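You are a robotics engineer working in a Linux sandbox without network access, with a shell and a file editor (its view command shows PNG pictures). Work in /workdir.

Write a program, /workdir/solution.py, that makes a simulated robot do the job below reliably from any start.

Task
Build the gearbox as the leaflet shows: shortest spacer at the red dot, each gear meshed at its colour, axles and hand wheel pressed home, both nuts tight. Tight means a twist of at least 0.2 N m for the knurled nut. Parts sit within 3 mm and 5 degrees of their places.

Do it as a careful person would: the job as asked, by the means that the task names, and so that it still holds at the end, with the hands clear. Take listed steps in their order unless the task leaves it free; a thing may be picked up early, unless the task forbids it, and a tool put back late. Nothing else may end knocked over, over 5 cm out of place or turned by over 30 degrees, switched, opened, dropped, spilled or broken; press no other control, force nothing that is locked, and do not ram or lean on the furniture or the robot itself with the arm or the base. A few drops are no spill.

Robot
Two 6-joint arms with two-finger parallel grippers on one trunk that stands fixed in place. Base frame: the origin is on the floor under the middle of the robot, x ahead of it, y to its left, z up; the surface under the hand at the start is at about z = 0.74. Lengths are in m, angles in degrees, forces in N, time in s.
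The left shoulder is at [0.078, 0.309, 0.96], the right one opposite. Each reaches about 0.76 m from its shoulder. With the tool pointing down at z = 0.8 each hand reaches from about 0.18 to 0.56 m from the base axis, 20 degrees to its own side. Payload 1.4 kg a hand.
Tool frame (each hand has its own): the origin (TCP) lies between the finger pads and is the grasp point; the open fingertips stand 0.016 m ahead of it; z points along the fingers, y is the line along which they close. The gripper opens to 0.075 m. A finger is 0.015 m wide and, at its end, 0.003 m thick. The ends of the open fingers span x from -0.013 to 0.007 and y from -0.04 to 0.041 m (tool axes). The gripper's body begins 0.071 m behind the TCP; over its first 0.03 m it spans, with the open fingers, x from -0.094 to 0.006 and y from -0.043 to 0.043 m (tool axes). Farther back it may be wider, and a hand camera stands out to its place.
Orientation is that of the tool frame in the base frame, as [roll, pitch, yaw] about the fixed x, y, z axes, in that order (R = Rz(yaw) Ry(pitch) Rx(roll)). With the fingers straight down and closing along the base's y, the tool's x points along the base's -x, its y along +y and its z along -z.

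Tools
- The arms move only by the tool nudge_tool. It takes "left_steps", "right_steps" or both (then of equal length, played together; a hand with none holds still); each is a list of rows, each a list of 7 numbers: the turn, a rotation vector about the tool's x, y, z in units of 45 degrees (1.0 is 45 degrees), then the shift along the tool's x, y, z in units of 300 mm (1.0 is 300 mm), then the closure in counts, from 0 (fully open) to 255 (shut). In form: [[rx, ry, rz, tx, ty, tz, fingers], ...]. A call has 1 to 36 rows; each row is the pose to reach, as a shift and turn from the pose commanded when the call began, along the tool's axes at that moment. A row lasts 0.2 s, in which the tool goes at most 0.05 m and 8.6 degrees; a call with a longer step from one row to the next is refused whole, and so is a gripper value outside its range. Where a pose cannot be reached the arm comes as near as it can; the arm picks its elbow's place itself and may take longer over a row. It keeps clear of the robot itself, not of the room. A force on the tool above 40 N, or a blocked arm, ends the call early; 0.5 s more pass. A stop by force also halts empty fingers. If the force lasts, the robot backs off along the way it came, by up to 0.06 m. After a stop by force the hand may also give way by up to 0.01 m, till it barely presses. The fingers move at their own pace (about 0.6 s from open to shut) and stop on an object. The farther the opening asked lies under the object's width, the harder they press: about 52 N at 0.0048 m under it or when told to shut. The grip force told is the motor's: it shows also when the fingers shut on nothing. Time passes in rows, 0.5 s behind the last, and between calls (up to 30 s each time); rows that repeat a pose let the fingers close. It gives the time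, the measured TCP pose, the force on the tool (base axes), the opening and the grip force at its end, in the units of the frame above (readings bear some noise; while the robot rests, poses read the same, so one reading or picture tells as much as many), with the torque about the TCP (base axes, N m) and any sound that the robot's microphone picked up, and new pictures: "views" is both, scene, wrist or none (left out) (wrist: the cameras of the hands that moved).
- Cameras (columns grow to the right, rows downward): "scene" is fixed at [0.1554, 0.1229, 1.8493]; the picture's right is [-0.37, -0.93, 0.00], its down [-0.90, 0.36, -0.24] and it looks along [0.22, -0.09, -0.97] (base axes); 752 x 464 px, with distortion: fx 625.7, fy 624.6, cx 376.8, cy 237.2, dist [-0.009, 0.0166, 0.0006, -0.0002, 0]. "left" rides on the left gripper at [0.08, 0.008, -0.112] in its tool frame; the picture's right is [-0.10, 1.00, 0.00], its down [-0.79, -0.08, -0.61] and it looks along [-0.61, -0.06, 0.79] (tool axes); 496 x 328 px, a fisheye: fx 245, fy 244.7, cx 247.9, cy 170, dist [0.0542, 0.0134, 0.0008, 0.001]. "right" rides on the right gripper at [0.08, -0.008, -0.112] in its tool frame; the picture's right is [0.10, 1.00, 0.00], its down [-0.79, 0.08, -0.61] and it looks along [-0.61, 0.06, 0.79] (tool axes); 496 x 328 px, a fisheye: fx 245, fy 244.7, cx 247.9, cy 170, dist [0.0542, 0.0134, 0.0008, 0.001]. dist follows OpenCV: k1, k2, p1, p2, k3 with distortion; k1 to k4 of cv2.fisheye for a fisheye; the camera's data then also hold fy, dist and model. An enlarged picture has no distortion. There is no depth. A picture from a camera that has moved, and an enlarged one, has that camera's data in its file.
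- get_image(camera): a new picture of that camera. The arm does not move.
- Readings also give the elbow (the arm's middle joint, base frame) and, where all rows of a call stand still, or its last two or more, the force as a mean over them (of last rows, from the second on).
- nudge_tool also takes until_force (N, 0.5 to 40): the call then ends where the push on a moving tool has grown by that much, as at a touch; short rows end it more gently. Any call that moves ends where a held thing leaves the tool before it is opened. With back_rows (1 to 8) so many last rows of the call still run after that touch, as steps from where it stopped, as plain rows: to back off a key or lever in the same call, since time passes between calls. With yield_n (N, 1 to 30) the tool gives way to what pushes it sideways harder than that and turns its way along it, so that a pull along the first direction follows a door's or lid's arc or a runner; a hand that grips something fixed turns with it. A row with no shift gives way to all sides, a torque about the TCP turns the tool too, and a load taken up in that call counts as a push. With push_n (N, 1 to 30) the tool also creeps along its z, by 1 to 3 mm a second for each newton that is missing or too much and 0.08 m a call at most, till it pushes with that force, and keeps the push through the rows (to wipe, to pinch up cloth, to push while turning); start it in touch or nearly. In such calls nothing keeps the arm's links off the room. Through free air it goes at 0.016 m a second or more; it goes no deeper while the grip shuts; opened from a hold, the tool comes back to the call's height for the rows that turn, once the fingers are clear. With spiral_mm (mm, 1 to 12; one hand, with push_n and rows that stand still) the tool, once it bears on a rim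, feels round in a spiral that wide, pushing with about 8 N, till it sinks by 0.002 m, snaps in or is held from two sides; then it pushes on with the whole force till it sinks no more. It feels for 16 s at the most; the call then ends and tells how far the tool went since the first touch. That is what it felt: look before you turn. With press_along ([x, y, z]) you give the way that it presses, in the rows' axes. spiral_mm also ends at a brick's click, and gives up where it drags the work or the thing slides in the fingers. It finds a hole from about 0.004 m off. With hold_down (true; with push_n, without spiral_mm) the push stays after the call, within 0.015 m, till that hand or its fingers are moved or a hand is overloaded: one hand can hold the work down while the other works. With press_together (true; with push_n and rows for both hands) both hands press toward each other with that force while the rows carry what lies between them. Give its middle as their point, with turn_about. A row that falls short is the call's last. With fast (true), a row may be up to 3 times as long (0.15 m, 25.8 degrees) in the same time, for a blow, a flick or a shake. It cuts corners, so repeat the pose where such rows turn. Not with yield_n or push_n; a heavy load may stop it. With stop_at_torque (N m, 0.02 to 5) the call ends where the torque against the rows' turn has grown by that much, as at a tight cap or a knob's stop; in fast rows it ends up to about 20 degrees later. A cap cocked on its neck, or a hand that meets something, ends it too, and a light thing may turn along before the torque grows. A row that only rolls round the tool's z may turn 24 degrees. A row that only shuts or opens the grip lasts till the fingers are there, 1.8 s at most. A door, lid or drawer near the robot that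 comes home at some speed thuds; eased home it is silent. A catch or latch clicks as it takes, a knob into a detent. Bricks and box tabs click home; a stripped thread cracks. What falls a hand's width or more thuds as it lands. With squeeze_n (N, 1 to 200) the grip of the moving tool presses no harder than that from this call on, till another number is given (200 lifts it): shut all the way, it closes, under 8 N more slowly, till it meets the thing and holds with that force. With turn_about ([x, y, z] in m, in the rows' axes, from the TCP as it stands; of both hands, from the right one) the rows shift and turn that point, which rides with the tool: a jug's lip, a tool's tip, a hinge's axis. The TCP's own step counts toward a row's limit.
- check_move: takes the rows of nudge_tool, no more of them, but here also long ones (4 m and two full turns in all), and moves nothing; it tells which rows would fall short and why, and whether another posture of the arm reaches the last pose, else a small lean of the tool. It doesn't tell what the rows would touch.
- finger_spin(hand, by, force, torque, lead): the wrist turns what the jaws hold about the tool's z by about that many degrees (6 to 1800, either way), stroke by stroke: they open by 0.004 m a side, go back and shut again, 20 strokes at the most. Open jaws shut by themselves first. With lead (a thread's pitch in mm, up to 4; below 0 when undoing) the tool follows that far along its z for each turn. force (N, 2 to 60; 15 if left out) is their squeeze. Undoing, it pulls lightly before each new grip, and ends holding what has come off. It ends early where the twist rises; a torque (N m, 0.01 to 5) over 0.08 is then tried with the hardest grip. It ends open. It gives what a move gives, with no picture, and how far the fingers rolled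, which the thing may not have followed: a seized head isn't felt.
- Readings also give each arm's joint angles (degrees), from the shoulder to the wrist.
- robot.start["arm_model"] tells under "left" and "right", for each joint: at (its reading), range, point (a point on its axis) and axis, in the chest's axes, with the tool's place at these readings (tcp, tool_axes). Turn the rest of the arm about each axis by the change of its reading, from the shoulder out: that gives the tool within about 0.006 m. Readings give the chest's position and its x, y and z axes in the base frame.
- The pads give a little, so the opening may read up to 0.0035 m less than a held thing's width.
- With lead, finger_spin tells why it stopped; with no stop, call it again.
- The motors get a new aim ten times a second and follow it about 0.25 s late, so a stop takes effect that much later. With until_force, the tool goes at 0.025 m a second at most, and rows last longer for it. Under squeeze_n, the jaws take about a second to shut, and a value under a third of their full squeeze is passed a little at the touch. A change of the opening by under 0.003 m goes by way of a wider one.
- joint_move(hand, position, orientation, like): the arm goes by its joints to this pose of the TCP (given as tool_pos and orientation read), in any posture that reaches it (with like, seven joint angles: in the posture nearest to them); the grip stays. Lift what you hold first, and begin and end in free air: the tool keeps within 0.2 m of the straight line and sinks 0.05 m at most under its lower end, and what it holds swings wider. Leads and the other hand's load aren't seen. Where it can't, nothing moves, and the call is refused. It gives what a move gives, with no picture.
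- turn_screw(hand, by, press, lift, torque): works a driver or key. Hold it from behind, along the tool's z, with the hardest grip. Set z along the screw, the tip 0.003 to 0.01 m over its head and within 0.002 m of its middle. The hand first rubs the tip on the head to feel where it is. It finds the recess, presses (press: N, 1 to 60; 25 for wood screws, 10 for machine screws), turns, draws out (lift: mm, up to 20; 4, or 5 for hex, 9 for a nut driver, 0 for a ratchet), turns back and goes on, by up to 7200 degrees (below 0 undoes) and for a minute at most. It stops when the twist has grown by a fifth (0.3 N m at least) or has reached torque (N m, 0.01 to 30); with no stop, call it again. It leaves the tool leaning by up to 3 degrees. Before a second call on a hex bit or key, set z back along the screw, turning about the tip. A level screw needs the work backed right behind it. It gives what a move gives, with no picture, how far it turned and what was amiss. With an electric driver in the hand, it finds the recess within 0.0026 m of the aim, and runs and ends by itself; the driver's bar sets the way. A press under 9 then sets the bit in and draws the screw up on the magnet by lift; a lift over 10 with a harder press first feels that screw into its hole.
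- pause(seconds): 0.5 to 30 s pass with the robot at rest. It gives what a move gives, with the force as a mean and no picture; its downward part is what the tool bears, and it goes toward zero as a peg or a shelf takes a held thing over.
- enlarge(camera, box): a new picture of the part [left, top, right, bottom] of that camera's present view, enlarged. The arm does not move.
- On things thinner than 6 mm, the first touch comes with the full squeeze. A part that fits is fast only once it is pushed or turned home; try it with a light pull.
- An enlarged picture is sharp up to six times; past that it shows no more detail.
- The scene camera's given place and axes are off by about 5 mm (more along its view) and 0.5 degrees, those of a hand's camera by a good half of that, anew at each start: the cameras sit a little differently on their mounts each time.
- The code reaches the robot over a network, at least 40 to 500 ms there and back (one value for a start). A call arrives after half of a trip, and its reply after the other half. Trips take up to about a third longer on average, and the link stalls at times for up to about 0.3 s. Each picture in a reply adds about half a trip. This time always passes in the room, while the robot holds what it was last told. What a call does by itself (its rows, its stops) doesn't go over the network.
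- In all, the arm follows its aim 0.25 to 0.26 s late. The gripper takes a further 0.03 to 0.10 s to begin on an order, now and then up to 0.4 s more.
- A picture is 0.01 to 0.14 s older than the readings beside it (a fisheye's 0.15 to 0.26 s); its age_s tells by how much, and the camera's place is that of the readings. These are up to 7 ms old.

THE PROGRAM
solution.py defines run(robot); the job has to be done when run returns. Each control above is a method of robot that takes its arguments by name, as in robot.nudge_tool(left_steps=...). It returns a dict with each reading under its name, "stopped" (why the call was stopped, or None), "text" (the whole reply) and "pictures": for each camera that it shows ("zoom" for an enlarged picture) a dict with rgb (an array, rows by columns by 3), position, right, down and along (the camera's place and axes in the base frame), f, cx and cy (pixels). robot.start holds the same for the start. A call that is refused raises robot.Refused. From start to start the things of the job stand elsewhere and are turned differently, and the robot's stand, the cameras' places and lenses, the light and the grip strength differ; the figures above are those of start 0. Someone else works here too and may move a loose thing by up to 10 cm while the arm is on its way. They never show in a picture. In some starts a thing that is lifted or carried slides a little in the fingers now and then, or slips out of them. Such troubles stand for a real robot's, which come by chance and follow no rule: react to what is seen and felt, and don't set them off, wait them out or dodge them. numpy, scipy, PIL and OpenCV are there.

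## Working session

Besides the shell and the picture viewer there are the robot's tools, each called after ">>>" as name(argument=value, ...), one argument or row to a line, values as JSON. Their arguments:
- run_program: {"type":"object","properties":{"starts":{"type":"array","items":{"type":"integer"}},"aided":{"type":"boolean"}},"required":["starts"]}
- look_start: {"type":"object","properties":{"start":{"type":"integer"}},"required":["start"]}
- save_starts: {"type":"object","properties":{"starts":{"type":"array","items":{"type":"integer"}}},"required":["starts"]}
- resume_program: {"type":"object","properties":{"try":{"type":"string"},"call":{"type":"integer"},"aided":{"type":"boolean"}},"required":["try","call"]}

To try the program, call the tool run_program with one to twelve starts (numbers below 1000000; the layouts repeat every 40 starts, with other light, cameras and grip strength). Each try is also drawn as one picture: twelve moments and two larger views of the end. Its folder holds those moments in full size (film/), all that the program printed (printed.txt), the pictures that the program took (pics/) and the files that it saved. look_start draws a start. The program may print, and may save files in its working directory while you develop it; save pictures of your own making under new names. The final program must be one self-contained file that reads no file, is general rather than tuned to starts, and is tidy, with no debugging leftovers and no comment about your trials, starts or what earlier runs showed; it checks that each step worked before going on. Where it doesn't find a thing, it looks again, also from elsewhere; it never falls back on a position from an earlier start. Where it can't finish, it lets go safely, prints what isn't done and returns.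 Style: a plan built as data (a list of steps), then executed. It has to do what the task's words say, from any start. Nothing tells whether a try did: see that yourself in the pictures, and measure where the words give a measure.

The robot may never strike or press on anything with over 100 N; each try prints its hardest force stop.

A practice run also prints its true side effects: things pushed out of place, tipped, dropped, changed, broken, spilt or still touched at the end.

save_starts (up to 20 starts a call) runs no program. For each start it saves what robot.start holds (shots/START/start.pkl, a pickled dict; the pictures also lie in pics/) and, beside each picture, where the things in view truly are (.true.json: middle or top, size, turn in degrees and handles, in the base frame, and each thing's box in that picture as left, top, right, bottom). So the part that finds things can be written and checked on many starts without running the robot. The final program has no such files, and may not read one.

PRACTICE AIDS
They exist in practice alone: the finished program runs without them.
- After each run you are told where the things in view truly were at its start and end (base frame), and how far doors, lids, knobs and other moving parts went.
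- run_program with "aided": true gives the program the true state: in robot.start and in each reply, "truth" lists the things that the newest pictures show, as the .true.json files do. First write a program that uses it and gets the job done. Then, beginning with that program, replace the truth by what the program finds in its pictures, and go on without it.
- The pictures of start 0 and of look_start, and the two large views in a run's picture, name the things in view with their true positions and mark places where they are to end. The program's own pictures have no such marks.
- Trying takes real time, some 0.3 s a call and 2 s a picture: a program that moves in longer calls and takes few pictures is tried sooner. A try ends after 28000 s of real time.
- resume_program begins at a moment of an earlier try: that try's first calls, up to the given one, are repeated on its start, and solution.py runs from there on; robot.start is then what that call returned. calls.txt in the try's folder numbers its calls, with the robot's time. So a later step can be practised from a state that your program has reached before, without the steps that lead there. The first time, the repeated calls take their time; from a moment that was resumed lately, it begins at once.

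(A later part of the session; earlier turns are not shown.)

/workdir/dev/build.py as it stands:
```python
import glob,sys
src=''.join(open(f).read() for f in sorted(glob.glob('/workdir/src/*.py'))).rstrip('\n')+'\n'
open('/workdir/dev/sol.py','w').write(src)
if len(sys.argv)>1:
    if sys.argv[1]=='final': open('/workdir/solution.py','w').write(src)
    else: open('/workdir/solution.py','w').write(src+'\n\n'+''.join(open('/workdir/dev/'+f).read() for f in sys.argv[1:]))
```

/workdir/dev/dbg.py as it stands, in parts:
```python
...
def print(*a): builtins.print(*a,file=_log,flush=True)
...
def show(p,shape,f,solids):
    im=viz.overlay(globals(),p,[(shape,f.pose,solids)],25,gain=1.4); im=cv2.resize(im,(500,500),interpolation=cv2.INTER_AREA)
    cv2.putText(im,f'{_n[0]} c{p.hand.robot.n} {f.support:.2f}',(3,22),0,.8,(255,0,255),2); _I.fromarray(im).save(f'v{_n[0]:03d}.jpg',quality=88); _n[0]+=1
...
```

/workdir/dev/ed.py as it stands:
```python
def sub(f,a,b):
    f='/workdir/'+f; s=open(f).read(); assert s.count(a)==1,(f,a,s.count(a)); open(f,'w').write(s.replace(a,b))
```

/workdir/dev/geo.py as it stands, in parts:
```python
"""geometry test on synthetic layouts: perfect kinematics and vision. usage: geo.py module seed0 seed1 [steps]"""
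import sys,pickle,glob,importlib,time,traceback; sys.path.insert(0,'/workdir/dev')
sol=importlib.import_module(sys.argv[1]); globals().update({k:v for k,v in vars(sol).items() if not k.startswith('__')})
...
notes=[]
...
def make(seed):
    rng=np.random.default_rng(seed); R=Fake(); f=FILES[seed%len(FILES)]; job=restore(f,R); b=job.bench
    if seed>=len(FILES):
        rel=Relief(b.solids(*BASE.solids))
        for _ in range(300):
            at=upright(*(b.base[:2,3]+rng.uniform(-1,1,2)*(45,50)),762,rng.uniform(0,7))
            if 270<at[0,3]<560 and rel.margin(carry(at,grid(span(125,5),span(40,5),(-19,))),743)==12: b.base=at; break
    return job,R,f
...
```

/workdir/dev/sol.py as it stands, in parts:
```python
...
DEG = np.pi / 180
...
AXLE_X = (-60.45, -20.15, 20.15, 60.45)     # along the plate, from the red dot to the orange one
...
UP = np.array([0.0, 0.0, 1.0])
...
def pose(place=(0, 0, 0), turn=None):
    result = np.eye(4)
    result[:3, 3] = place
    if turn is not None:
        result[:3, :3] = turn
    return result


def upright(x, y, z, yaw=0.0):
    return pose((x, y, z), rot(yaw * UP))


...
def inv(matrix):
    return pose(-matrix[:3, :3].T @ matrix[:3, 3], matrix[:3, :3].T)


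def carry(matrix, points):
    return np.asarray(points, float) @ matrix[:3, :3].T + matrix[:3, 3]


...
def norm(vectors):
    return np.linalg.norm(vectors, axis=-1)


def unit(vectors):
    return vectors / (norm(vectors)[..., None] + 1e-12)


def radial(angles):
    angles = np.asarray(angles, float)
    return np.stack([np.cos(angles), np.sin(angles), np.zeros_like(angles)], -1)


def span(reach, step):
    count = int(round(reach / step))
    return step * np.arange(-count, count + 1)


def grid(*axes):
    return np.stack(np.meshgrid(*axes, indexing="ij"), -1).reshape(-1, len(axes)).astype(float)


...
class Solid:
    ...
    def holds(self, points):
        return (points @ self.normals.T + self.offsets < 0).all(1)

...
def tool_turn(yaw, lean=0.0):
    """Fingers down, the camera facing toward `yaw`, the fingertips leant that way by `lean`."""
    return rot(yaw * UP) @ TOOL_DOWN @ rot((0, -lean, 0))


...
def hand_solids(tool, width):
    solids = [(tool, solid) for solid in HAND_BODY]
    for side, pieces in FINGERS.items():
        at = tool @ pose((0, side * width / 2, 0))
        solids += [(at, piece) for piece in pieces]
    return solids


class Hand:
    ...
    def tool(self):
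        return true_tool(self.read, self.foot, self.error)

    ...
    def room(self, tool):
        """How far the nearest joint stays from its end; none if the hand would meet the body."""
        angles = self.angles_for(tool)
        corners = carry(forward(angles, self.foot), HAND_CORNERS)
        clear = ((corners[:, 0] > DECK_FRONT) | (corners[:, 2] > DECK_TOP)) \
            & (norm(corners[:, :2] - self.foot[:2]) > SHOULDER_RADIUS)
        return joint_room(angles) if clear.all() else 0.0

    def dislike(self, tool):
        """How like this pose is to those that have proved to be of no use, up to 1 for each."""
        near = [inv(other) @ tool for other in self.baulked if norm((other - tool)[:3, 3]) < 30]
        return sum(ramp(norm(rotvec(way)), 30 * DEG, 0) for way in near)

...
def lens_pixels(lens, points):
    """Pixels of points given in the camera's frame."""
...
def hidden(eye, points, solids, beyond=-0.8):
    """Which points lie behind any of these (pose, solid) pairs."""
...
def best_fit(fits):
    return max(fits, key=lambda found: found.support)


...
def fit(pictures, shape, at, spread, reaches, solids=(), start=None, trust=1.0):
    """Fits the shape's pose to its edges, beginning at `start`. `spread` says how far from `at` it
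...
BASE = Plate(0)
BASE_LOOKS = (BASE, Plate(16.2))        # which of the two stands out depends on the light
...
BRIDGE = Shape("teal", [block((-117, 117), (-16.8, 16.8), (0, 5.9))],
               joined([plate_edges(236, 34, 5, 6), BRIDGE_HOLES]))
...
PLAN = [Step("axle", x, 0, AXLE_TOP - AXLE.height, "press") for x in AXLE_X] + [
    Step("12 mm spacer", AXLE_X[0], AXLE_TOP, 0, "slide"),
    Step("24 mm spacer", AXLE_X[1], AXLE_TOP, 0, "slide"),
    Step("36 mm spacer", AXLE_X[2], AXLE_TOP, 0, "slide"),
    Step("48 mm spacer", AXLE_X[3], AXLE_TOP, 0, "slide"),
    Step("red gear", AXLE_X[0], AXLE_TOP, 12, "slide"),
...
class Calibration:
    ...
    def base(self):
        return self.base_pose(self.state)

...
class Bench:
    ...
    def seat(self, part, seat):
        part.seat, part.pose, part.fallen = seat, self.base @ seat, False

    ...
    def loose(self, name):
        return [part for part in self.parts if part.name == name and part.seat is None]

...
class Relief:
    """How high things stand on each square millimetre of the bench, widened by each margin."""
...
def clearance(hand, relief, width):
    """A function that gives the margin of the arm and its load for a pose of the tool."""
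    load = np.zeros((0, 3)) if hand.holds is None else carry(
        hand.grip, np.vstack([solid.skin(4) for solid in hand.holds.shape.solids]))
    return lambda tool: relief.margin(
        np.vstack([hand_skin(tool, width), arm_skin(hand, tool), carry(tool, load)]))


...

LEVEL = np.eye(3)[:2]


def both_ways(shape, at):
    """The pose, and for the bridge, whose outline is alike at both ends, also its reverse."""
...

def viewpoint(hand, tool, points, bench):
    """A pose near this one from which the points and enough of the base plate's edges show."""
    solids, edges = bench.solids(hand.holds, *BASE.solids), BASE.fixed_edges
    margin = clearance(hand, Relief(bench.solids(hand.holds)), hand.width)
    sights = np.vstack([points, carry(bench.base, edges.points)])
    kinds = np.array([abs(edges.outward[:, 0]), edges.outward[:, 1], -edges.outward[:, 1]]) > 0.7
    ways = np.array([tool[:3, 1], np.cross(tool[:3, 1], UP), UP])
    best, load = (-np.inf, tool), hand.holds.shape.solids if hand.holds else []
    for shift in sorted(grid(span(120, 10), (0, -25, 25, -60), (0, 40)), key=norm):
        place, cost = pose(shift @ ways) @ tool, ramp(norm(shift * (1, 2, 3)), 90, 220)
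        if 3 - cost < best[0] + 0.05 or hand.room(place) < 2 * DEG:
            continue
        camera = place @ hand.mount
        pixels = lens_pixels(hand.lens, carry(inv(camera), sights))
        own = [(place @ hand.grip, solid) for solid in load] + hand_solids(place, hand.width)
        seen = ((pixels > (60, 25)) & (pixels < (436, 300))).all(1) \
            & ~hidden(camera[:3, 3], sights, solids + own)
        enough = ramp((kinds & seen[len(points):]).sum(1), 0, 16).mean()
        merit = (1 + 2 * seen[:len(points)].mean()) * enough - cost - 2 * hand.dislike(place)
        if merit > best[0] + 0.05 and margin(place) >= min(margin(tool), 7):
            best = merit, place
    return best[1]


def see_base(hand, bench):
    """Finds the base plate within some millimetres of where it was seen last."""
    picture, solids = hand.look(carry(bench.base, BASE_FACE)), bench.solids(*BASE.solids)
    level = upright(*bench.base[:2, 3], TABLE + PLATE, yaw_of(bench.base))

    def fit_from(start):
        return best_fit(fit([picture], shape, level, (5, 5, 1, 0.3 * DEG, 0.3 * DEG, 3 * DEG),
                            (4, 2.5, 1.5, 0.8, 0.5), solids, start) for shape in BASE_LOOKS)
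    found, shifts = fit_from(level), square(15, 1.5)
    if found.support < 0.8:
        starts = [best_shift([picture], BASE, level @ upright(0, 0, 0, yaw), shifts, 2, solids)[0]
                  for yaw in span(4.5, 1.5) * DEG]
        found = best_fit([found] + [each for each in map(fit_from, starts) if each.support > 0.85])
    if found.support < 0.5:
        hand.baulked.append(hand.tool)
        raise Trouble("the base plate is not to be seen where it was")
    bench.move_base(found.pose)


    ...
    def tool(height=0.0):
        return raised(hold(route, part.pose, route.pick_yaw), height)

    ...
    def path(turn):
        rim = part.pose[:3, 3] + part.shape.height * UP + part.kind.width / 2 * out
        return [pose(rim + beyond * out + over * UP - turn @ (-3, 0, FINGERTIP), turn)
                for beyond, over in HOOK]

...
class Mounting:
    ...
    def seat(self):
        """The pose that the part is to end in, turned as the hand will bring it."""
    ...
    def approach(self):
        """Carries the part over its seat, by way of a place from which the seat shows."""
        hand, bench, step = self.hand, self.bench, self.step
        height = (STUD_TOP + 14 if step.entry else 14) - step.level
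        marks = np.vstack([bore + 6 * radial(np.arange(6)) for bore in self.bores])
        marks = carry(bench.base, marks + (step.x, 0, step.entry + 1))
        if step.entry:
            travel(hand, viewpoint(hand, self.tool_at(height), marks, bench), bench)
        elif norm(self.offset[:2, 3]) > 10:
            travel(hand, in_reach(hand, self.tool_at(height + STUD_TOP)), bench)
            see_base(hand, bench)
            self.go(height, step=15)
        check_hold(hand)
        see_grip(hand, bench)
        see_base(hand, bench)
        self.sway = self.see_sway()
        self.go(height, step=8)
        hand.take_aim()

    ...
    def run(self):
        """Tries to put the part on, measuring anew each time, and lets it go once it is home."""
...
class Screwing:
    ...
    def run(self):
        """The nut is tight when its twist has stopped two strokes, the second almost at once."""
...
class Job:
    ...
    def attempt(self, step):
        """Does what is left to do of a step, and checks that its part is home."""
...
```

```bash
cd /workdir && export OMP_NUM_THREADS=1 && cat > /tmp/e1.py <<'EOF'
import sys; sys.path.insert(0,'/workdir/dev')
from ed import sub
s=open('/workdir/src/75_hands.py').read()
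a=s.index('def viewpoint('); b=s.index('def see_base(')
new='''def base_slack(eye, edges, outward, place):
    """How far the base plate could lie off at a place, unnoticed in these points of its edges."""
    across = unit(np.cross(edges - eye, np.cross(outward, UP))) / norm(edges - eye)[:, None]
    rates = 500 * np.hstack([across, np.cross(edges - place, across)])
    return np.sqrt(np.trace(np.linalg.inv(rates.T @ rates + np.diag(BASE_SPREAD ** -2))[:2, :2]))


def viewpoint(hand, tool, points, bench):
    """A pose near this one from which the points and enough of the base plate's edges show."""
    solids, load = bench.solids(hand.holds, *BASE.solids), hand.holds and hand.holds.shape.solids
    margin = clearance(hand, Relief(bench.solids(hand.holds)), hand.width)
    edges = carry(bench.base, BASE.fixed_edges.points)
    outward = BASE.fixed_edges.outward @ bench.base[:3, :3].T
    ways, sights = np.array([tool[:3, 1], np.cross(tool[:3, 1], UP), UP]), np.r_[edges, points]
    least, best = np.inf, tool
    for shift in sorted(VIEW_SHIFTS, key=norm):
        place = pose(shift @ ways) @ tool
        cost = norm(shift / (200, 200, 150)) ** 2 + 2 * hand.dislike(place)
        if cost > least or hand.room(place) < 2 * DEG:
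            continue
        camera = place @ hand.mount
        pixels = lens_pixels(hand.lens, carry(inv(camera), sights))
        own = [(place @ hand.grip, solid) for solid in load or ()] + hand_solids(place, hand.width)
        seen = ((pixels > (60, 25)) & (pixels < (436, 300))).all(1) \\
            & ~hidden(camera[:3, 3], sights, solids + own)
        edge_seen, point_seen = np.split(seen, [len(edges)])
        cost += base_slack(camera[:3, 3], edges[edge_seen], outward[edge_seen], points.mean(0)) \\
            + 2 * (1 - point_seen.mean())
        if cost < least and margin(place) >= min(margin(tool), 7):
            least, best = cost, place
    return best


'''
open('/workdir/src/75_hands.py','w').write(s[:a]+new+s[b:])
sub('src/75_hands.py','''LEVEL = np.eye(3)[:2]
''','''LEVEL = np.eye(3)[:2]
BASE_SPREAD = np.array([5, 5, 1, 0.3 * DEG, 0.3 * DEG, 3 * DEG])
VIEW_SHIFTS = grid(span(120, 10), (25, 0, -25, -60, -110, -160), (0, 40))   # aside, ahead and up
''')
sub('src/75_hands.py','''        return best_fit(fit([picture], shape, level, (5, 5, 1, 0.3 * DEG, 0.3 * DEG, 3 * DEG),
                            (4, 2.5, 1.5, 0.8, 0.5), solids, start) for shape in BASE_LOOKS)''',
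'''        return best_fit(fit([picture], shape, level, BASE_SPREAD, (4, 2.5, 1.5, 0.8, 0.5), solids,
                            start) for shape in BASE_LOOKS)''')
sub('src/80_mount.py','''        marks = np.vstack([bore + 6 * radial(np.arange(6)) for bore in self.bores])
        marks = carry(bench.base, marks + (step.x, 0, step.entry + 1))
''','''        rod = AXLE_X[3] if self.part.shape is BRIDGE else step.x
        marks = carry(bench.base, 8 * radial(np.arange(6)) + (rod, 0, step.entry + 1))
''')
EOF
python3 /tmp/e1.py; python3 - <<'EOF'
import sys; sys.path.insert(0,'/workdir/dev')
import subprocess; subprocess.run(['python3','/workdir/dev/build.py'])
from sol import *
t=tool_turn(0,0); print(t[:,1], np.cross(t[:,1],UP), len(BASE.fixed_edges.points))
EOF
(python3 dev/geo.py sol 0 24 14 > /tmp/g1.txt & python3 dev/geo.py sol 24 48 14 > /tmp/g2.txt; wait; cat /tmp/g1.txt /tmp/g2.txt)
```

```text
[0. 1. 0.] [1. 0. 0.] 360
0 161 [415.  43.] 118 3s sd 0.37 
1 162 [409.  48.] 118 3s sd 0.39 
2 163 [538.  47.] -91 3s sd 0.48 
3 165 [522. 150.] -2 3s sd 0.32 
4 166 [469. 166.] 89 4s sd 0.38 
5 167 [421. 109.] 21 4s sd 0.35 
6 168 [387.  90.] 157 4s sd 0.32 
7 172 [380. -23.] 40 4s sd 1.10 14l0 sd 1.1/0.5
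8 174 [531.  58.] -15 3s sd 0.34 
9 176 [446.  -8.] -18 3s sd 0.32 
10 178 [421.  43.] -81 3s sd 0.35 
11 179 [403.  44.] -171 4s sd 0.33 
12 24_ [260. -14.] -105 4s sd 0.35 
13 25_ [383.  -7.] 52 3s sd 1.25 14l0 sd 1.2/0.5
14 27_ [538. -25.] 16 3s sd 1.65 14l40 sd 1.6/0.5
15 31_ [440.  59.] 149 3s sd 0.31 
16 161 [401.  55.] 9 4s sd 1.09 14l0 sd 1.1/0.4
17 162 [397.  19.] 155 3s sd 0.33 
18 163 [529.  69.] 113 4s sd 0.32 
19 165 [532. 143.] 177 3s sd 0.28 
20 166 [449. 162.] 49 4s sd 0.35 
21 167 [384. 122.] 33 4s sd 0.35 
22 168 [392. 101.] 20 4s sd 0.38 
23 172 [397.  -9.] 52 3s sd 0.37 
24 174 [531.  65.] -132 3s sd 1.59 14l45 sd 1.6/0.2
25 176 [422.  19.] 8 4s sd 0.33 
26 178 [392.  44.] 137 4s sd 0.33 
27 179 [420.  25.] 49 3s sd 0.37 
28 24_ [292.  25.] -53 5s sd 0.35 
29 25_ [342.  -7.] -152 4s sd 0.35 
30 27_ [547.   3.] -12 4s sd 0.37 
31 31_ [438.  76.] 16 4s sd 1.10 14l0 sd 1.1/0.4
32 161 [385.  50.] 151 4s sd 0.31 
33 162 [403.  55.] 4 4s sd 1.12 14l0 sd 1.1/0.5
34 163 [493.  85.] 97 3s sd 0.40 
35 165 [507. 146.] 15 4s sd 0.35 
36 166 [440. 156.] -2 4s sd 0.35 
37 167 [440. 125.] 28 4s sd 0.35 
38 168 [417.  90.] 176 4s sd 0.32 
39 172 [362. -15.] -43 3s sd 0.35 
40 174 [552.  78.] 18 4s sd 0.44 
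41 176 [457.  15.] -15 4s sd 0.32 
42 178 [409.  40.] 76 3s sd 0.42 
43 179 [433.  53.] 90 3s sd 0.35 
44 24_ [302. -48.] -16 4s sd 1.12 14l0 sd 1.1/0.5
45 25_ [390.  -4.] -54 4s sd 0.35 
46 27_ [549.  18.] 34 4s sd 2.15 14l45 sd 2.1/0.5
47 31_ [462.  84.] -173 3s sd 0.31 
```

```bash
cd /workdir && sed -n '/^def hidden/,/^def sample/p;/^def edges_in_view/,/^def shift_scores/p' src/30_vision.py | head -150
```

```text
def hidden(eye, points, solids, beyond=-0.8):
    """Which points lie behind any of these (pose, solid) pairs."""
    result = np.zeros(len(points), bool)
    for at, solid in solids:
        back = inv(at)
        result |= solid.blocks(carry(back, eye), carry(back, points), beyond)
    return result


class Picture:
    """A hand camera's picture, with the pose from which it was taken."""

    def __init__(self, data, hand):
        self.lens, self.hand, self.read, self.width = data, hand, hand.read, hand.width
        self.size = np.array(data["rgb"].shape[1::-1])
        self.place()

    @property
    @functools.lru_cache(maxsize=6)
    def rgb(self):
        return cv2.GaussianBlur(self.lens["rgb"].astype(np.float32), (0, 0), 0.7)

    def place(self):
        self.tool = true_tool(self.read, self.hand.foot, self.hand.error)
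        self.camera = self.tool @ self.hand.mount
        self.eye = self.camera[:3, 3]

    def pixels(self, points):
        return lens_pixels(self.lens, carry(inv(self.camera), points))

    def pixel_size(self, point):
        return norm(point - self.eye) / self.lens["f"]

    def shows(self, points, solids=()):
        pixels = self.pixels(points)
        inside = ((pixels > 2) & (pixels < self.size - 3)).all(-1)
        return inside & ~hidden(self.eye, points, hand_solids(self.tool, self.width) + list(solids))

    @functools.lru_cache(maxsize=10)
    def key(self, paint):
        return paint_key(self.rgb / self.hand.white, paint)

    def open_view(self, solids=()):
        """A mask of the pixels that show neither its own hand nor any of the solids."""
        mask = np.ones(self.rgb.shape[:2], np.uint8)
        for at, solid in hand_solids(self.tool, self.width) + list(solids):
            corners = carry(at, solid.corners)
            between = (corners[:, None] + corners).reshape(-1, 3) / 2
            cv2.fillConvexPoly(mask, cv2.convexHull(self.pixels(between).astype(np.int32)), 0)
        return cv2.erode(mask, np.ones((7, 7)), borderValue=0)


# Points of edges, the way each edge runs, the way out of the thing, and whether it is its outline.
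Edges = namedtuple("Edges", "points along outward outline")
Fit = namedtuple("Fit", "pose support information")


def best_fit(fits):
    return max(fits, key=lambda found: found.support)


def joined(pieces):
    return Edges(*(np.concatenate(column) for column in zip(*pieces)))


def chosen(edges, mask):
    return Edges(*(column[mask] for column in edges))


def line_edges(start, end, outward, step=2.0, outline=True):
    start, end = np.asarray(start, float), np.asarray(end, float)
    count = max(1, int(round(norm(end - start) / step)))
    points = start + (np.arange(count)[:, None] + 0.5) / count * (end - start)
    return Edges(points, np.tile(unit(end - start), (count, 1)),
                 np.tile(unit(np.asarray(outward, float)), (count, 1)), np.full(count, outline))


def ring_edges(middle, radius, hole=False, outline=True, arc=(0, 2 * np.pi)):
    count = max(3, int((14 + 2 * radius) * (arc[1] - arc[0]) / (2 * np.pi)))
    out = radial(arc[0] + (np.arange(count) + 0.5) / count * (arc[1] - arc[0]))
    return Edges(middle + radius * out, np.cross(UP, out), -out if hole else out,
                 np.full(count, outline))


def plate_edges(length, width, corner, height, step=4.0):
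    """The rim of a level rectangle with rounded corners."""
    pieces, x, y = [], length / 2, width / 2
    for quarter, (i, j) in enumerate(((1, 1), (-1, 1), (-1, -1), (1, -1))):
        pieces.append(ring_edges((i * (x - corner), j * (y - corner), height), corner,
                                 arc=(quarter * np.pi / 2, (quarter + 1) * np.pi / 2)))
    for s in (-1, 1):
        pieces.append(line_edges((corner - x, s * y, height), (x - corner, s * y, height),
                                 (0, s, 0), step))
        pieces.append(line_edges((s * x, corner - y, height), (s * x, y - corner, height),
                                 (s, 0, 0), step))
    return joined(pieces)


def edges_in_view(picture, shape, at, solids):
def edges_in_view(picture, shape, at, solids):
    """The shape's edges that the picture shows, their pixels, and their outward normals there."""
    """The shape's edges that the picture shows, their pixels, and their outward normals there."""
    edges = shape.edges(carry(inv(at), picture.eye))
    edges = shape.edges(carry(inv(at), picture.eye))
    edges = chosen(edges, picture.shows(carry(at, edges.points), solids))
    edges = chosen(edges, picture.shows(carry(at, edges.points), solids))
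    pixels, ahead, outside = (picture.pixels(carry(at, edges.points + 0.05 * way))
    pixels, ahead, outside = (picture.pixels(carry(at, edges.points + 0.05 * way))
                              for way in (0, edges.along, edges.outward))
                              for way in (0, edges.along, edges.outward))
    normals = unit((ahead - pixels)[:, ::-1] * (1, -1))
    normals = unit((ahead - pixels)[:, ::-1] * (1, -1))
    normals *= np.where(((outside - pixels) * normals).sum(1) < 0, -1, 1)[:, None]
    normals *= np.where(((outside - pixels) * normals).sum(1) < 0, -1, 1)[:, None]
    return edges, pixels, normals
    return edges, pixels, normals




def edge_weights(normals):
def edge_weights(normals):
    """Weights by which the ends of a long thing count nearly as much as its sides."""
    """Weights by which the ends of a long thing count nearly as much as its sides."""
    weights = np.exp(8 * (normals @ normals.T - 1)).sum(1) ** -0.8
    weights = np.exp(8 * (normals @ normals.T - 1)).sum(1) ** -0.8
    return weights / weights.mean()
    return weights / weights.mean()




def contrast(picture, paint, pixels, across):
def contrast(picture, paint, pixels, across):
    """How much each of the pixels looks like the outline of a thing of this paint, up to 1."""
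    """How much each of the pixels looks like the outline of a thing of this paint, up to 1."""
    if paint != "steel":
    if paint != "steel":
        key = picture.key(paint)
        key = picture.key(paint)
        return np.clip(sample(key, pixels - across) - sample(key, pixels + across), -1, 1)
        return np.clip(sample(key, pixels - across) - sample(key, pixels + across), -1, 1)
    inner, outer, before, after = (np.log(sample(picture.rgb, pixels + side * way) + 10)
    inner, outer, before, after = (np.log(sample(picture.rgb, pixels + side * way) + 10)
                                   for way in (across, across[:, ::-1] * (1, -1))
                                   for way in (across, across[:, ::-1] * (1, -1))
                                   for side in (-1, 1))
                                   for side in (-1, 1))
    return np.tanh(3 * norm(inner - outer)) - 0.7 * np.tanh(3 * norm(before - after))
    return np.tanh(3 * norm(inner - outer)) - 0.7 * np.tanh(3 * norm(before - after))
```

```bash
cd /workdir && export OMP_NUM_THREADS=1 && cat > /tmp/v1.py <<'EOF'
import sys; sys.argv=['x','sol']; sys.path.insert(0,'/workdir/dev')
import geo; from geo import *
vp=sol.viewpoint; bs=sol.base_slack; log=[]
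def bs2(*a):
    v=bs(*a); f=sys._getframe(1).f_locals; log.append((f['cost']+v+2*(1-f['point_seen'].mean()),v,f['point_seen'].mean(),len(a[1]),f['shift'])); return v
def vp2(*a):
    log.clear(); r=vp(*a)
    if a[0].holds:
        for l in sorted(log,key=lambda l:l[0])[:5]: print('   %.2f slack %.2f marks %.1f n %d'%l[:4],l[4])
        l=min(log,key=lambda l:l[1]); print('  best slack %.2f slack %.2f marks %.1f n %d'%l[:4],l[4])
    return r
sol.viewpoint=vp2; sol.base_slack=bs2
for seed in (7,13,14,24,46):
    job,R,f=make(seed); b=job.bench; R.room=1
    for i,cur in enumerate(PLAN):
        geo.cur=cur
        if i==14: print(seed); notes.clear(); job.attempt(cur); print(notes); break
        b.seat(b.loose(cur.part)[0],upright(cur.x,0,cur.level))
EOF
python3 /tmp/v1.py
```

```text
7
   1.34 slack 1.05 marks 1.0 n 45 [90. 25. 40.]
   1.37 slack 1.03 marks 1.0 n 52 [100.  25.  40.]
   1.41 slack 1.02 marks 1.0 n 58 [110.  25.  40.]
   1.42 slack 1.16 marks 1.0 n 43 [100.  25.   0.]
   1.47 slack 1.03 marks 1.0 n 58 [120.  25.  40.]
  best slack 3.33 slack 0.42 marks 0.0 n 100 [  90. -160.   40.]
[('<genexpr>', 239), ('<genexpr>', 239), ('<genexpr>', 186), ('<genexpr>', 186), ('see_grip', 170), ('sd', np.float64(1.1039465625851277)), ('see_rod_top', 86), ('sd', np.float64(0.454090904963071)), ('see_seated', 200)]
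13
   1.36 slack 1.23 marks 1.0 n 26 [-40.  25.  40.]
   1.36 slack 1.07 marks 1.0 n 46 [90. 25. 40.]
   1.38 slack 1.04 marks 1.0 n 53 [100.  25.  40.]
   1.39 slack 1.02 marks 1.0 n 52 [120. -25.   0.]
   1.42 slack 1.03 marks 1.0 n 58 [110.  25.  40.]
  best slack 2.83 slack 0.37 marks 0.0 n 98 [  80. -110.    0.]
[('<genexpr>', 239), ('<genexpr>', 239), ('<genexpr>', 190), ('<genexpr>', 190), ('see_grip', 174), ('sd', np.float64(1.2455394290870412)), ('see_rod_top', 84), ('sd', np.float64(0.4517037199100563)), ('see_seated', 219)]
14
   2.79 slack 2.19 marks 1.0 n 31 [ 110. -110.    0.]
   2.86 slack 2.20 marks 1.0 n 28 [ 120. -110.    0.]
   2.92 slack 2.36 marks 1.0 n 26 [ 100. -110.    0.]
   3.30 slack 2.34 marks 1.0 n 22 [ 100. -160.   40.]
   3.55 slack 2.54 marks 1.0 n 23 [ 110. -160.   40.]
  best slack 4.09 slack 1.37 marks 0.0 n 64 [ -10. -160.   40.]
[('<genexpr>', 241), ('<genexpr>', 241), ('<genexpr>', 280), ('<genexpr>', 280), ('see_grip', 265), ('sd', np.float64(1.6472448575397896)), ('see_rod_top', 74), ('sd', np.float64(0.5359571402772005)), ('see_seated', 177)]
24
   2.10 slack 1.60 marks 1.0 n 30 [  90. -110.    0.]
   2.19 slack 1.63 marks 1.0 n 31 [ 100. -110.    0.]
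   2.27 slack 1.66 marks 1.0 n 35 [ 110. -110.    0.]
   2.41 slack 1.75 marks 1.0 n 31 [ 120. -110.    0.]
   2.73 slack 2.27 marks 1.0 n 15 [  80. -110.    0.]
  best slack 2.10 slack 1.60 marks 1.0 n 30 [  90. -110.    0.]
[('<genexpr>', 245), ('<genexpr>', 245), ('<genexpr>', 293), ('<genexpr>', 293), ('see_grip', 279), ('sd', np.float64(1.5876150407984928)), ('see_rod_top', 73), ('sd', np.float64(0.21856303385693027)), ('see_seated', 200)]
46
   3.42 slack 2.87 marks 1.0 n 20 [ 100. -110.    0.]
   3.67 slack 3.06 marks 1.0 n 17 [ 110. -110.    0.]
   3.79 slack 2.85 marks 1.0 n 21 [ 110. -160.    0.]
   4.04 slack 3.04 marks 1.0 n 23 [ 120. -160.    0.]
   4.34 slack 3.67 marks 1.0 n 11 [ 120. -110.    0.]
  best slack 3.79 slack 2.85 marks 1.0 n 21 [ 110. -160.    0.]
[('<genexpr>', 244), ('<genexpr>', 244), ('<genexpr>', 293), ('<genexpr>', 293), ('see_grip', 278), ('sd', np.float64(2.1485810883078225)), ('see_rod_top', 73), ('sd', np.float64(0.4784224251070974)), ('see_seated', 223)]
```

```bash
cd /workdir && export OMP_NUM_THREADS=1 && python3 - <<'EOF'
import sys; sys.path.insert(0,'/workdir/dev')
from ed import sub
sub('src/75_hands.py','''VIEW_SHIFTS = grid(span(120, 10), (25, 0, -25, -60, -110, -160), (0, 40))   # aside, ahead and up
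''','''# Where a hand may go for a look: aside, ahead and up.
VIEW_SHIFTS = grid(span(130, 10), (25, 0, -25, -50, -80, -110, -140, -170, -200), (0, 20, 40))
''')
EOF
python3 dev/build.py; python3 /tmp/v1.py
```

```text
7
   1.09 slack 0.54 marks 1.0 n 84 [130. -50.  40.]
   1.34 slack 1.05 marks 1.0 n 45 [90. 25. 40.]
   1.37 slack 0.53 marks 0.8 n 80 [130. -50.  20.]
   1.37 slack 1.03 marks 1.0 n 52 [100.  25.  40.]
   1.37 slack 1.14 marks 1.0 n 40 [90. 25. 20.]
  best slack 3.17 slack 0.40 marks 0.0 n 101 [  90. -140.   40.]
[('<genexpr>', 239), ('<genexpr>', 239), ('<genexpr>', 186), ('<genexpr>', 186), ('see_grip', 170), ('sd', np.float64(0.4155400343335634)), ('see_rod_top', 86), ('sd', np.float64(0.4540909049439941)), ('see_seated', 200)]
13
   1.03 slack 0.53 marks 1.0 n 82 [120. -50.  40.]
   1.09 slack 0.53 marks 1.0 n 85 [130. -50.  40.]
   1.26 slack 0.83 marks 1.0 n 54 [130. -25.   0.]
   1.35 slack 0.53 marks 0.8 n 78 [130. -50.   0.]
   1.36 slack 1.23 marks 1.0 n 26 [-40.  25.  40.]
  best slack 2.83 slack 0.37 marks 0.0 n 98 [  80. -110.    0.]
[('<genexpr>', 239), ('<genexpr>', 239), ('<genexpr>', 190), ('<genexpr>', 190), ('see_grip', 174), ('sd', np.float64(0.41277754724648796)), ('see_rod_top', 79), ('sd', np.float64(0.4517037199129172)), ('see_seated', 219)]
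14
   2.48 slack 1.75 marks 1.0 n 31 [ 130. -110.    0.]
   2.74 slack 1.82 marks 1.0 n 46 [ 130. -140.    0.]
   2.79 slack 2.19 marks 1.0 n 31 [ 110. -110.    0.]
   2.86 slack 2.20 marks 1.0 n 28 [ 120. -110.    0.]
   2.89 slack 2.46 marks 1.0 n 17 [130.  25.   0.]
  best slack 4.15 slack 1.35 marks 0.0 n 65 [ -20. -170.   40.]
[('<genexpr>', 241), ('<genexpr>', 241), ('<genexpr>', 280), ('<genexpr>', 280), ('see_grip', 265), ('sd', np.float64(1.264574766606114)), ('see_rod_top', 73), ('sd', np.float64(0.46257539784945956)), ('see_seated', 212)]
24
   1.86 slack 1.18 marks 1.0 n 31 [ 120. -110.   20.]
   1.90 slack 1.15 marks 1.0 n 23 [ 130. -110.   20.]
   1.98 slack 1.39 marks 1.0 n 11 [120. -80.  40.]
   1.99 slack 1.34 marks 1.0 n 17 [130. -80.  40.]
   2.07 slack 1.75 marks 1.0 n 13 [ 80. -80.   0.]
  best slack 3.48 slack 1.04 marks 0.0 n 15 [130. -25.   0.]
[('<genexpr>', 245), ('<genexpr>', 245), ('<genexpr>', 293), ('<genexpr>', 293), ('see_grip', 279), ('sd', np.float64(0.8779468247054097)), ('see_rod_top', 74), ('sd', np.float64(0.21856303386989104)), ('see_seated', 200)]
46
   3.42 slack 2.87 marks 1.0 n 20 [ 100. -110.    0.]
   3.67 slack 3.06 marks 1.0 n 17 [ 110. -110.    0.]
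   3.73 slack 2.99 marks 1.0 n 15 [ 100. -140.    0.]
   3.78 slack 2.99 marks 1.0 n 19 [ 110. -140.    0.]
   3.95 slack 2.92 marks 1.0 n 21 [ 110. -170.    0.]
  best slack 3.42 slack 2.87 marks 1.0 n 20 [ 100. -110.    0.]
[('<genexpr>', 244), ('<genexpr>', 244), ('<genexpr>', 293), ('<genexpr>', 293), ('see_grip', 278), ('sd', np.float64(2.1485810883078225)), ('see_rod_top', 73), ('sd', np.float64(0.49585101627112765)), ('see_seated', 224)]
```

```bash
cd /workdir && export OMP_NUM_THREADS=1 && (timeout 560 python3 dev/geo.py sol 10 16 > /tmp/g1.txt 2>&1 & timeout 560 python3 dev/geo.py sol 0 6 > /tmp/g2.txt 2>&1; wait; cat /tmp/g1.txt /tmp/g2.txt)
```

```text
10 178 [421.  43.] -81 122s sd 0.26 
11 179 [403.  44.] -171 124s sd 0.31 15r35 sd 0.9/0.9/0.3
12 24_ [260. -14.] -105 129s sd 0.27 
13 25_ [383.  -7.] 52 161s sd 0.30 13r60 sd 1.0/0.7
0 161 [415.  43.] 118 132s sd 0.31 
1 162 [409.  48.] 118 139s sd 0.32 16r25 sd 0.8/0.7/0.4
2 163 [538.  47.] -91 114s sd 0.26 
```

```bash
cd /workdir && export OMP_NUM_THREADS=1 && python3 - <<'EOF'
import sys; sys.path.insert(0,'/workdir/dev')
from ed import sub
sub('src/75_hands.py','''        cost += base_slack(camera[:3, 3], edges[edge_seen], outward[edge_seen], points.mean(0)) \\
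            + 2 * (1 - point_seen.mean())
''','''        slack = base_slack(camera[:3, 3], edges[edge_seen], outward[edge_seen], points.mean(0))
        cost += max(slack - 0.4, 0) + 2 * (1 - point_seen.mean())
''')
EOF
python3 dev/build.py; (timeout 570 python3 dev/geo.py sol 11 20 > /tmp/g1.txt 2>&1 & timeout 570 python3 dev/geo.py sol 3 11 > /tmp/g2.txt 2>&1; wait; cat /tmp/g1.txt /tmp/g2.txt)
```

```text
11 179 [403.  44.] -171 79s sd 0.32 15r35 sd 0.9/0.9/0.3
12 24_ [260. -14.] -105 86s sd 0.28 
13 25_ [383.  -7.] 52 110s sd 0.31 13r60 sd 1.0/0.7
14 27_ [538. -25.] 16 105s sd 0.44 13r55 sd 0.9/0.6; 14l40 sd 1.3/0.5; 16r50 sd 0.6/0.6/0.7; 17r45 sd 0.8/0.2
15 31_ [440.  59.] 149 86s sd 0.32 12r35 sd 0.8/0.8; 15l30 sd 0.5/0.5/1.1
16 161 [401.  55.] 9 85s sd 0.32 13r40 sd 0.8/0.6; 16l20 sd 0.8/0.8/1.0
3 165 [522. 150.] -2 126s sd 0.36 11l55 sd 0.9/0.8; 13l35 sd 0.7/0.6; 16l50 sd 0.8/0.9/0.8
4 166 [469. 166.] 89 89s sd 0.32 15l35 sd 0.9/0.8/0.5
5 167 [421. 109.] 21 121s sd 0.29 16r50 sd 0.4/0.4/0.8
6 168 [387.  90.] 157 79s sd 0.30 12r30 sd 0.7/0.7
7 172 [380. -23.] 40 89s sd 0.29 
```

```bash
cd /workdir && cat dev/x_full.py dev/dbg.py dev/rec.py dev/sl.py dev/picplay.py | cut -c1-260
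```

```text
_run=run
def run(robot):
    robot=Recorder(robot)
    try: _run(robot)
    except Exception: print(traceback.format_exc())
    robot.get_image(camera='scene'); print('END',robot.n,round(time.time()-_t0))
import sys; sys.path.insert(0,'/workdir/dev')
import viz, builtins, traceback
from PIL import Image as _I
_n=[0]; _log=open('log.txt','w')
def print(*a): builtins.print(*a,file=_log,flush=True)
def SN(shape): return next((k for k,v in KINDS.items() if v.shape is shape),None) or next((k for k,v in globals().items() if v is shape),'?')
def show(p,shape,f,solids):
    im=viz.overlay(globals(),p,[(shape,f.pose,solids)],25,gain=1.4); im=cv2.resize(im,(500,500),interpolation=cv2.INTER_AREA)
    cv2.putText(im,f'{_n[0]} c{p.hand.robot.n} {f.support:.2f}',(3,22),0,.8,(255,0,255),2); _I.fromarray(im).save(f'v{_n[0]:03d}.jpg',quality=88); _n[0]+=1
def P6(m): t=untwist(m); return np.r_[t[:3],t[3:]/DEG]
def F(v): return '['+' '.join('%.1f'%x for x in np.ravel(v))+']'
_loc=open('locate.pkl','wb'); _locate=locate
def locate(p,shape,at,ways,spread,solids):
    f=_locate(p,shape,at,ways,spread,solids); who=sys._getframe(1).f_code.co_name.replace('<genexpr>','see_loose')
    near=[(a,s.corners) for a,s in solids if norm(a[:2,3]-at[:2,3])<200]
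    pickle.dump((_n[0],who,p.hand.robot.n,p.hand.name,p.hand.error,p.hand.white,p.read,p.width,SN(shape),at,ways,spread,near,f.pose,f.support),_loc); _loc.flush()
    print(f'   v{_n[0]} {who} {SN(shape)} {f.support:.2f}',F(f.pose[:3,3]-at[:3,3]),F(rotvec(f.pose@inv(at))/DEG)); show(p,shape,f,solids); return f
_fit=fit; _last=[]
def fit(pictures,shape,at,spread,reaches,solids=(),*a,**k):
    f=_fit(pictures,shape,at,spread,reaches,solids,*a,**k)
    if shape in BASE_LOOKS: _last.append((f,pictures[0],shape,at,spread,solids))
    return f
def _logged(fn,who):
    def g(hand,bench):
        _last.clear()
        try: fn(hand,bench)
        finally:
            f,p,shape,at,spread,solids=max(_last,key=lambda l:l[0].support); near=[(a,s.corners) for a,s in solids if norm(a[:2,3]-at[:2,3])<200]
            pickle.dump((_n[0],who,p.hand.robot.n,p.hand.name,p.hand.error,p.hand.white,p.read,p.width,'BASE',at,None,spread,near,f.pose,f.support),_loc)
            print(f'   v{_n[0]} {who} {f.support:.2f}',F(f.pose[:3,3]-at[:3,3]),F(rotvec(f.pose@inv(at))/DEG),len(_last)); show(p,shape,f,solids)
    return g
see_base=_logged(see_base,'base'); follow_base=_logged(follow_base,'follow_base')
def TR(robot,name,near):
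    c=[t for t in robot.truth or [] if name in t['name']]
    if not c: return None
    t=min(c,key=lambda t:norm(1000*np.array(t['centre'][:2])-near[:2,3])); return 'T'+str([round(1000*v) for v in t['centre'][:2]+t['foot_top_z']]+[t['tilt'],t['yaw']])
def extra(r): return [l for l in r['text'].split('\n') if not l.startswith(('left_','right_','chest','time','left j','right j'))]
NM={'12 mm spacer':'shortest spacer','24 mm spacer':'short spacer','36 mm spacer':'long spacer','48 mm spacer':'longest spacer'}
def TP(robot,part): return TR(robot,NM.get(part.name,part.name.replace(' gear',' gearbox gear')),part.pose)
def OFF(s): return F(rot(-s.hand.bearing(s.seat[:3,3])*UP)@s.seat[:3,:3]@s.offset[:3,3])+(F(rotvec(s.offset)/DEG) if s.part.shape is BRIDGE else '')
_go=Mounting.go
def go(s,*h,**k):
    try: _go(s,*h,**k)
    finally: print(f'  c{s.hand.robot.n} go',F(h),'off',OFF(s),'F',F(s.hand.force),s.hand.reply['stopped'] or '',*extra(s.hand.reply))
Mounting.go=go

def _consts():
    G=globals(); d={k:v for k,v in G.items() if isinstance(v,(type,Shape)) and not k.startswith('_')}
    for k,v in KINDS.items(): d['K'+k]=v; d['S'+k]=v.shape
    return d
def checkpoint(job,robot,i):
    ids={id(v):k for k,v in _consts().items()}; ids[id(robot)]='robot'
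    class P(pickle.Pickler):
        def persistent_id(s,o): return ids.get(id(o))
    with open(f'ck{i}.pkl','wb') as f: P(f).dump((job,robot.n))
def restore(d,i,robot):
    C=_consts(); C['robot']=robot
    class U(pickle.Unpickler):
        def persistent_load(s,k): return C[k]
    job,robot.n=U(open(f'/workdir/runs/{d}/ck{i}.pkl','rb')).load(); return job
_tt=Screwing.turn_to
def tt(s,*a,**k):
    r=_tt(s,*a,**k); h=s.hand
    if 'stop_at_torque' in k: print(f'  c{h.robot.n} stroke {h.name} %.0f yaw %.0f'%(s.lean/DEG,(s.yaw-s.middle)/DEG),'w %.1f'%h.width,'off',F(h.tool[:3,3]-s.hold(s.yaw)[:3,3]),'F',F(h.force),'M',h.reply[h.name+'_moment'][2],*[e[:50] for e in extra(h.reply)])
    return r
Screwing.turn_to=tt
_pick=pick
def pick(r,b):
    print(f' c{r.hand.robot.n} pick',r.part.name,F(r.part.pose[:2,3]),r.hand.name,'cost %.1f lean %.0f yaws %.0f %.0f drop %d high %d'%(r.cost,r.lean/DEG,r.pick_yaw/DEG,r.place_yaw/DEG,r.drop,r.high)); _pick(r,b); print('  width %.1f'%r.hand.width)
_examine=examine
def examine(pictures,name,place,bench):
    robot=pictures[0].hand.robot; checkpoint(_job[0],robot,f'e{robot.n}'); part=_examine(pictures,name,place,bench)
    pickle.dump((name,place,[(p.hand.name,p.lens,p.width) for p in pictures],robot.truth),open(f'ex{robot.n}.pkl','wb'))
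    print(f' c{robot.n} EXAMINE',name,F(place),part and (F(carry(part.pose,part.shape.middle)),'tilt %.0f'%(tilt_of(part.pose)/DEG),'over'*(part.kind is not KINDS[name])),TP(robot,part or Part(name,pose(place))))
    viz.grid([viz.overlay(globals(),p,[(part.shape,part.pose,bench.solids())] if part else [],30,1,1.3) for p in pictures],4,f'ex{robot.n}.jpg',240); return part
_job=[None]; _init=Job.__init__
def init(s,r): _init(s,r); _job[0]=s
Job.__init__=init
_carry_out=Job.carry_out
def carry_out(job,step):
    robot=job.hands[0].robot; i=PLAN.index(step); checkpoint(job,robot,i)
    print(f'== step {i} call {robot.n} t {max(h.reply["time"] for h in job.hands)} real {time.time()-_t0:.0f}',step.part)
    _carry_out(job,step); print(' RESULT',TP(robot,job.bench.mounted(step)),'base',TR(robot,'base',job.bench.base))
Job.carry_out=carry_out; _t0=time.time()
_enter=Mounting.enter
def enter(s):
    r=_enter(s); print('  TAP',r,'aside',F(s.aside[:2]),'sway',F(s.sway[:2]),'h %.1f'%(s.height-s.entry)); return r
Mounting.enter=enter
_weed=Calibration.weed
def weed(s):
    print('weed',F([norm(m.miss(s.state)) for m in s.measurements])); _weed(s)
Calibration.weed=weed
import pickle, time
class Recorder:
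    def __init__(s,robot):
        s.robot=robot; s.start=robot.start; s.Refused=robot.Refused; s.f=open('calls.pkl','wb'); s.n=0; s.truth=robot.start.get('truth')
        pickle.dump(robot.start,s.f)
    def __getattr__(s,name):
        def call(**k):
            s.n+=1
            try: r=getattr(s.robot,name)(**k)
            except s.Refused as e:
                pickle.dump((name,k,str(e)),s.f); s.f.flush(); raise
            pickle.dump((name,k,r),s.f); s.f.flush(); s.truth=r.get('truth',s.truth); return r
        return call
import sys,re,glob
for f in sorted(glob.glob(f'/workdir/runs/{sys.argv[1]}*/log.txt')):
    print('#',f.split('/')[3]); out=''
    for l in open(f):
        l=l.strip()
        if l.startswith('== step'): out+='\n '+l.split(' real ')[1].split(' ',1)[1]+':'
        elif ' pick ' in l: m=re.search(r'(left|right) cost (\S+) lean (\S+).*high (\S+)',l); out+=' pick(%s c%s L%s h%s)'%(m[1][0],m[2],m[3],m[4])
        elif l.startswith('SLIP'): out+=' SLIP'
        elif 'EXAMINE' in l: out+=' '+l.split()[0]+(':-' if '] None' in l else ':'+re.search(r"tilt (\d+)",l)[1]+('o' if "'over'" in l else '')+'/'+(l.split(',')[-2].strip() if 'T[' in l else '?'))
        elif l.startswith('TAP'): out+=' +' if 'True' in l else ' x'
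        elif l.startswith(('Looking','FAILED','The hands')) and 'slipped' not in l: out+=' ['+l.replace('Looking again, since ','')+']'
        elif 'slipped' in l and not out.endswith('SLIP'): out+=' [REAL SLIP]'
        elif l.startswith('RESULT'): out+=' OK'
        elif 'Error' in l: out+=' '+l
    print(out[1:])
"""replays a PURE run from its pics: perfect kinematics, best matching recorded picture"""
import sys; sys.path.insert(0,'/workdir/dev')
import sol, pickle, glob, json, viz, time
from sol import *
from PIL import Image
np.set_printoptions(precision=2,suppress=True,linewidth=200)
class Pics:
    class Refused(Exception): pass
    def __init__(s,d):
        s.start=pickle.load(open('/workdir/shots/%s/start.pkl'%d.split('start')[1],'rb')); s.i=0; s.job=None; s.strokes=0
        s.P=[(f[:-5],json.load(open(f))) for f in sorted(glob.glob(f'/workdir/runs/{d}/pics/*.json'),key=lambda f:int(f.split('/')[-1].split('_')[0])) if '000_' not in f]
    def __getattr__(s,name):
        def call(**k):
            job=s.job; h=next(h for h in job.hands if h.name==k.get('camera') or h.name+'_steps' in k)
            if name=='check_move': return {'text':''}
            if name!='nudge_tool':
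                c=h.read@h.read_mount
                def cost(j):
                    f,d=s.P[j]
                    if f.endswith('zoom')!=(name=='enlarge'): return 1e9
                    e=norm(1000*np.array(d['position'])-c[:3,3])+200*norm(np.array(d['along'])-c[:3,2])+(j-s.i)*.7
                    if name=='enlarge':
                        m=lens_pixels(h.lens,np.array([(248-d['cx'])/d['f'],(248-d['cy'])/d['f'],1])); b=np.array(k['box']); e+=.1*abs(m[0]-(b[0]+b[2])/2)+8*abs(np.log(d['f']*max(b[2]-b[0],b[3]-b[1])/496/245))
                    return e
                j=min(range(s.i,min(len(s.P),s.i+(60 if job.bench else 1))),key=cost); s.cost=cost(j); s.i=j+1; f,d=s.P[j]; s.last=f.split('/')[-1]
                d=dict(d,rgb=np.array(Image.open(f+'.png').convert('RGB')))
                return dict(pictures={h.name:d,'zoom':d})
            rows=np.array(k[h.name+'_steps']); r=rows[-1]; p=h.aim@twist(np.r_[r[3:6]*300,r[:3]*45*DEG])
            d=np.diff(np.vstack([np.zeros(7),rows]),axis=0); q=Rotation.from_rotvec(np.vstack([np.zeros(3),rows[:,:3]])*45*DEG)
            if not(norm(d[:,3:6]).max()*300<50 and (q[:-1].inv()*q[1:]).magnitude().max()<8.6*DEG): raise s.Refused(str(rows[:3]))
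            w=75*(1-r[6]/255); w=w if w>1 else job.route.part.kind.width-1.5; stop=None
            if 'stop_at_torque' in k:
                nut=job.part
                if nut.seat[2,3]<68.3: p=h.read; stop='torque'
            return {'text':'','stopped':stop,h.name+'_tool_pos':p[:3,3]/1000,h.name+'_orientation':Rotation.from_matrix(p[:3,:3]).as_euler('xyz',degrees=True),h.name+'_grip_width':w/1000,h.name+'_ft_force':[0,0,0]}
        return call
def _consts():
    G=vars(sol); d={k:v for k,v in G.items() if isinstance(v,(type,Shape)) and not k.startswith('_')}
    for k,v in KINDS.items(): d['K'+k]=v; d['S'+k]=v.shape
    for k,v in list(d.items()):
        if isinstance(v,Shape) and k in('LEAFLET','TRAY_RIM','BASE'):
            for i,q in enumerate(v.solids): d[f'{k}#{i}']=q
    return d
def save(job,R,f):
    ids={id(v):k for k,v in _consts().items()}; ids[id(R)]='robot'
    class P(pickle.Pickler):
        def persistent_id(s,o): return ids.get(id(o))
    with open(f,'wb') as o: P(o).dump((job,R.i))
def load(d,i):
    R=Pics(d); C=_consts(); C['robot']=R
    class U(pickle.Unpickler):
        def persistent_load(s,k): return C[k]
    R.job,R.i=U(open(f'/workdir/state/pp_{d}_{i}.pkl','rb')).load(); return R.job,R
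if __name__=='__main__':
    import traceback
    d=sys.argv[1]; R=Pics(d); R.job=job=Job(R); job.get_ready(); print(d,len(job.bench.parts),R.last)
    for i,step in enumerate(PLAN):
        save(job,R,f'/workdir/state/pp_{d}_{i}.pkl')
        if len(sys.argv)>2: break
        for n in range(2):
            try: job.attempt(step); break
            except Trouble as t:
                print('TROUBLE',t,R.last,[f'{q.name}:{q.lineno}' for q in traceback.extract_tb(t.__traceback__)]); job.free_hand()
                if n: sys.exit()
                job.recover(step,False)
        print(i,step.part[:6],R.last,'%.0f'%R.cost,job.route.hand.name[0],round(job.route.lean/DEG),end='; ',flush=True)
```

```bash
cd /workdir && python3 dev/build.py rec.py dbg.py x_full.py && awk 'length>100' src/*.py; python3 dev/unused.py; cp -r src state/src037; df -h /workdir | tail -1
```

```text
unused local all_edges ['eye']
no doc: ['run', 'note', 'all_edges', 'rated', 'mount', 'screw', 'carry_out', 'fit_near']
/dev/vda        252G   21G   61G  26% /
```

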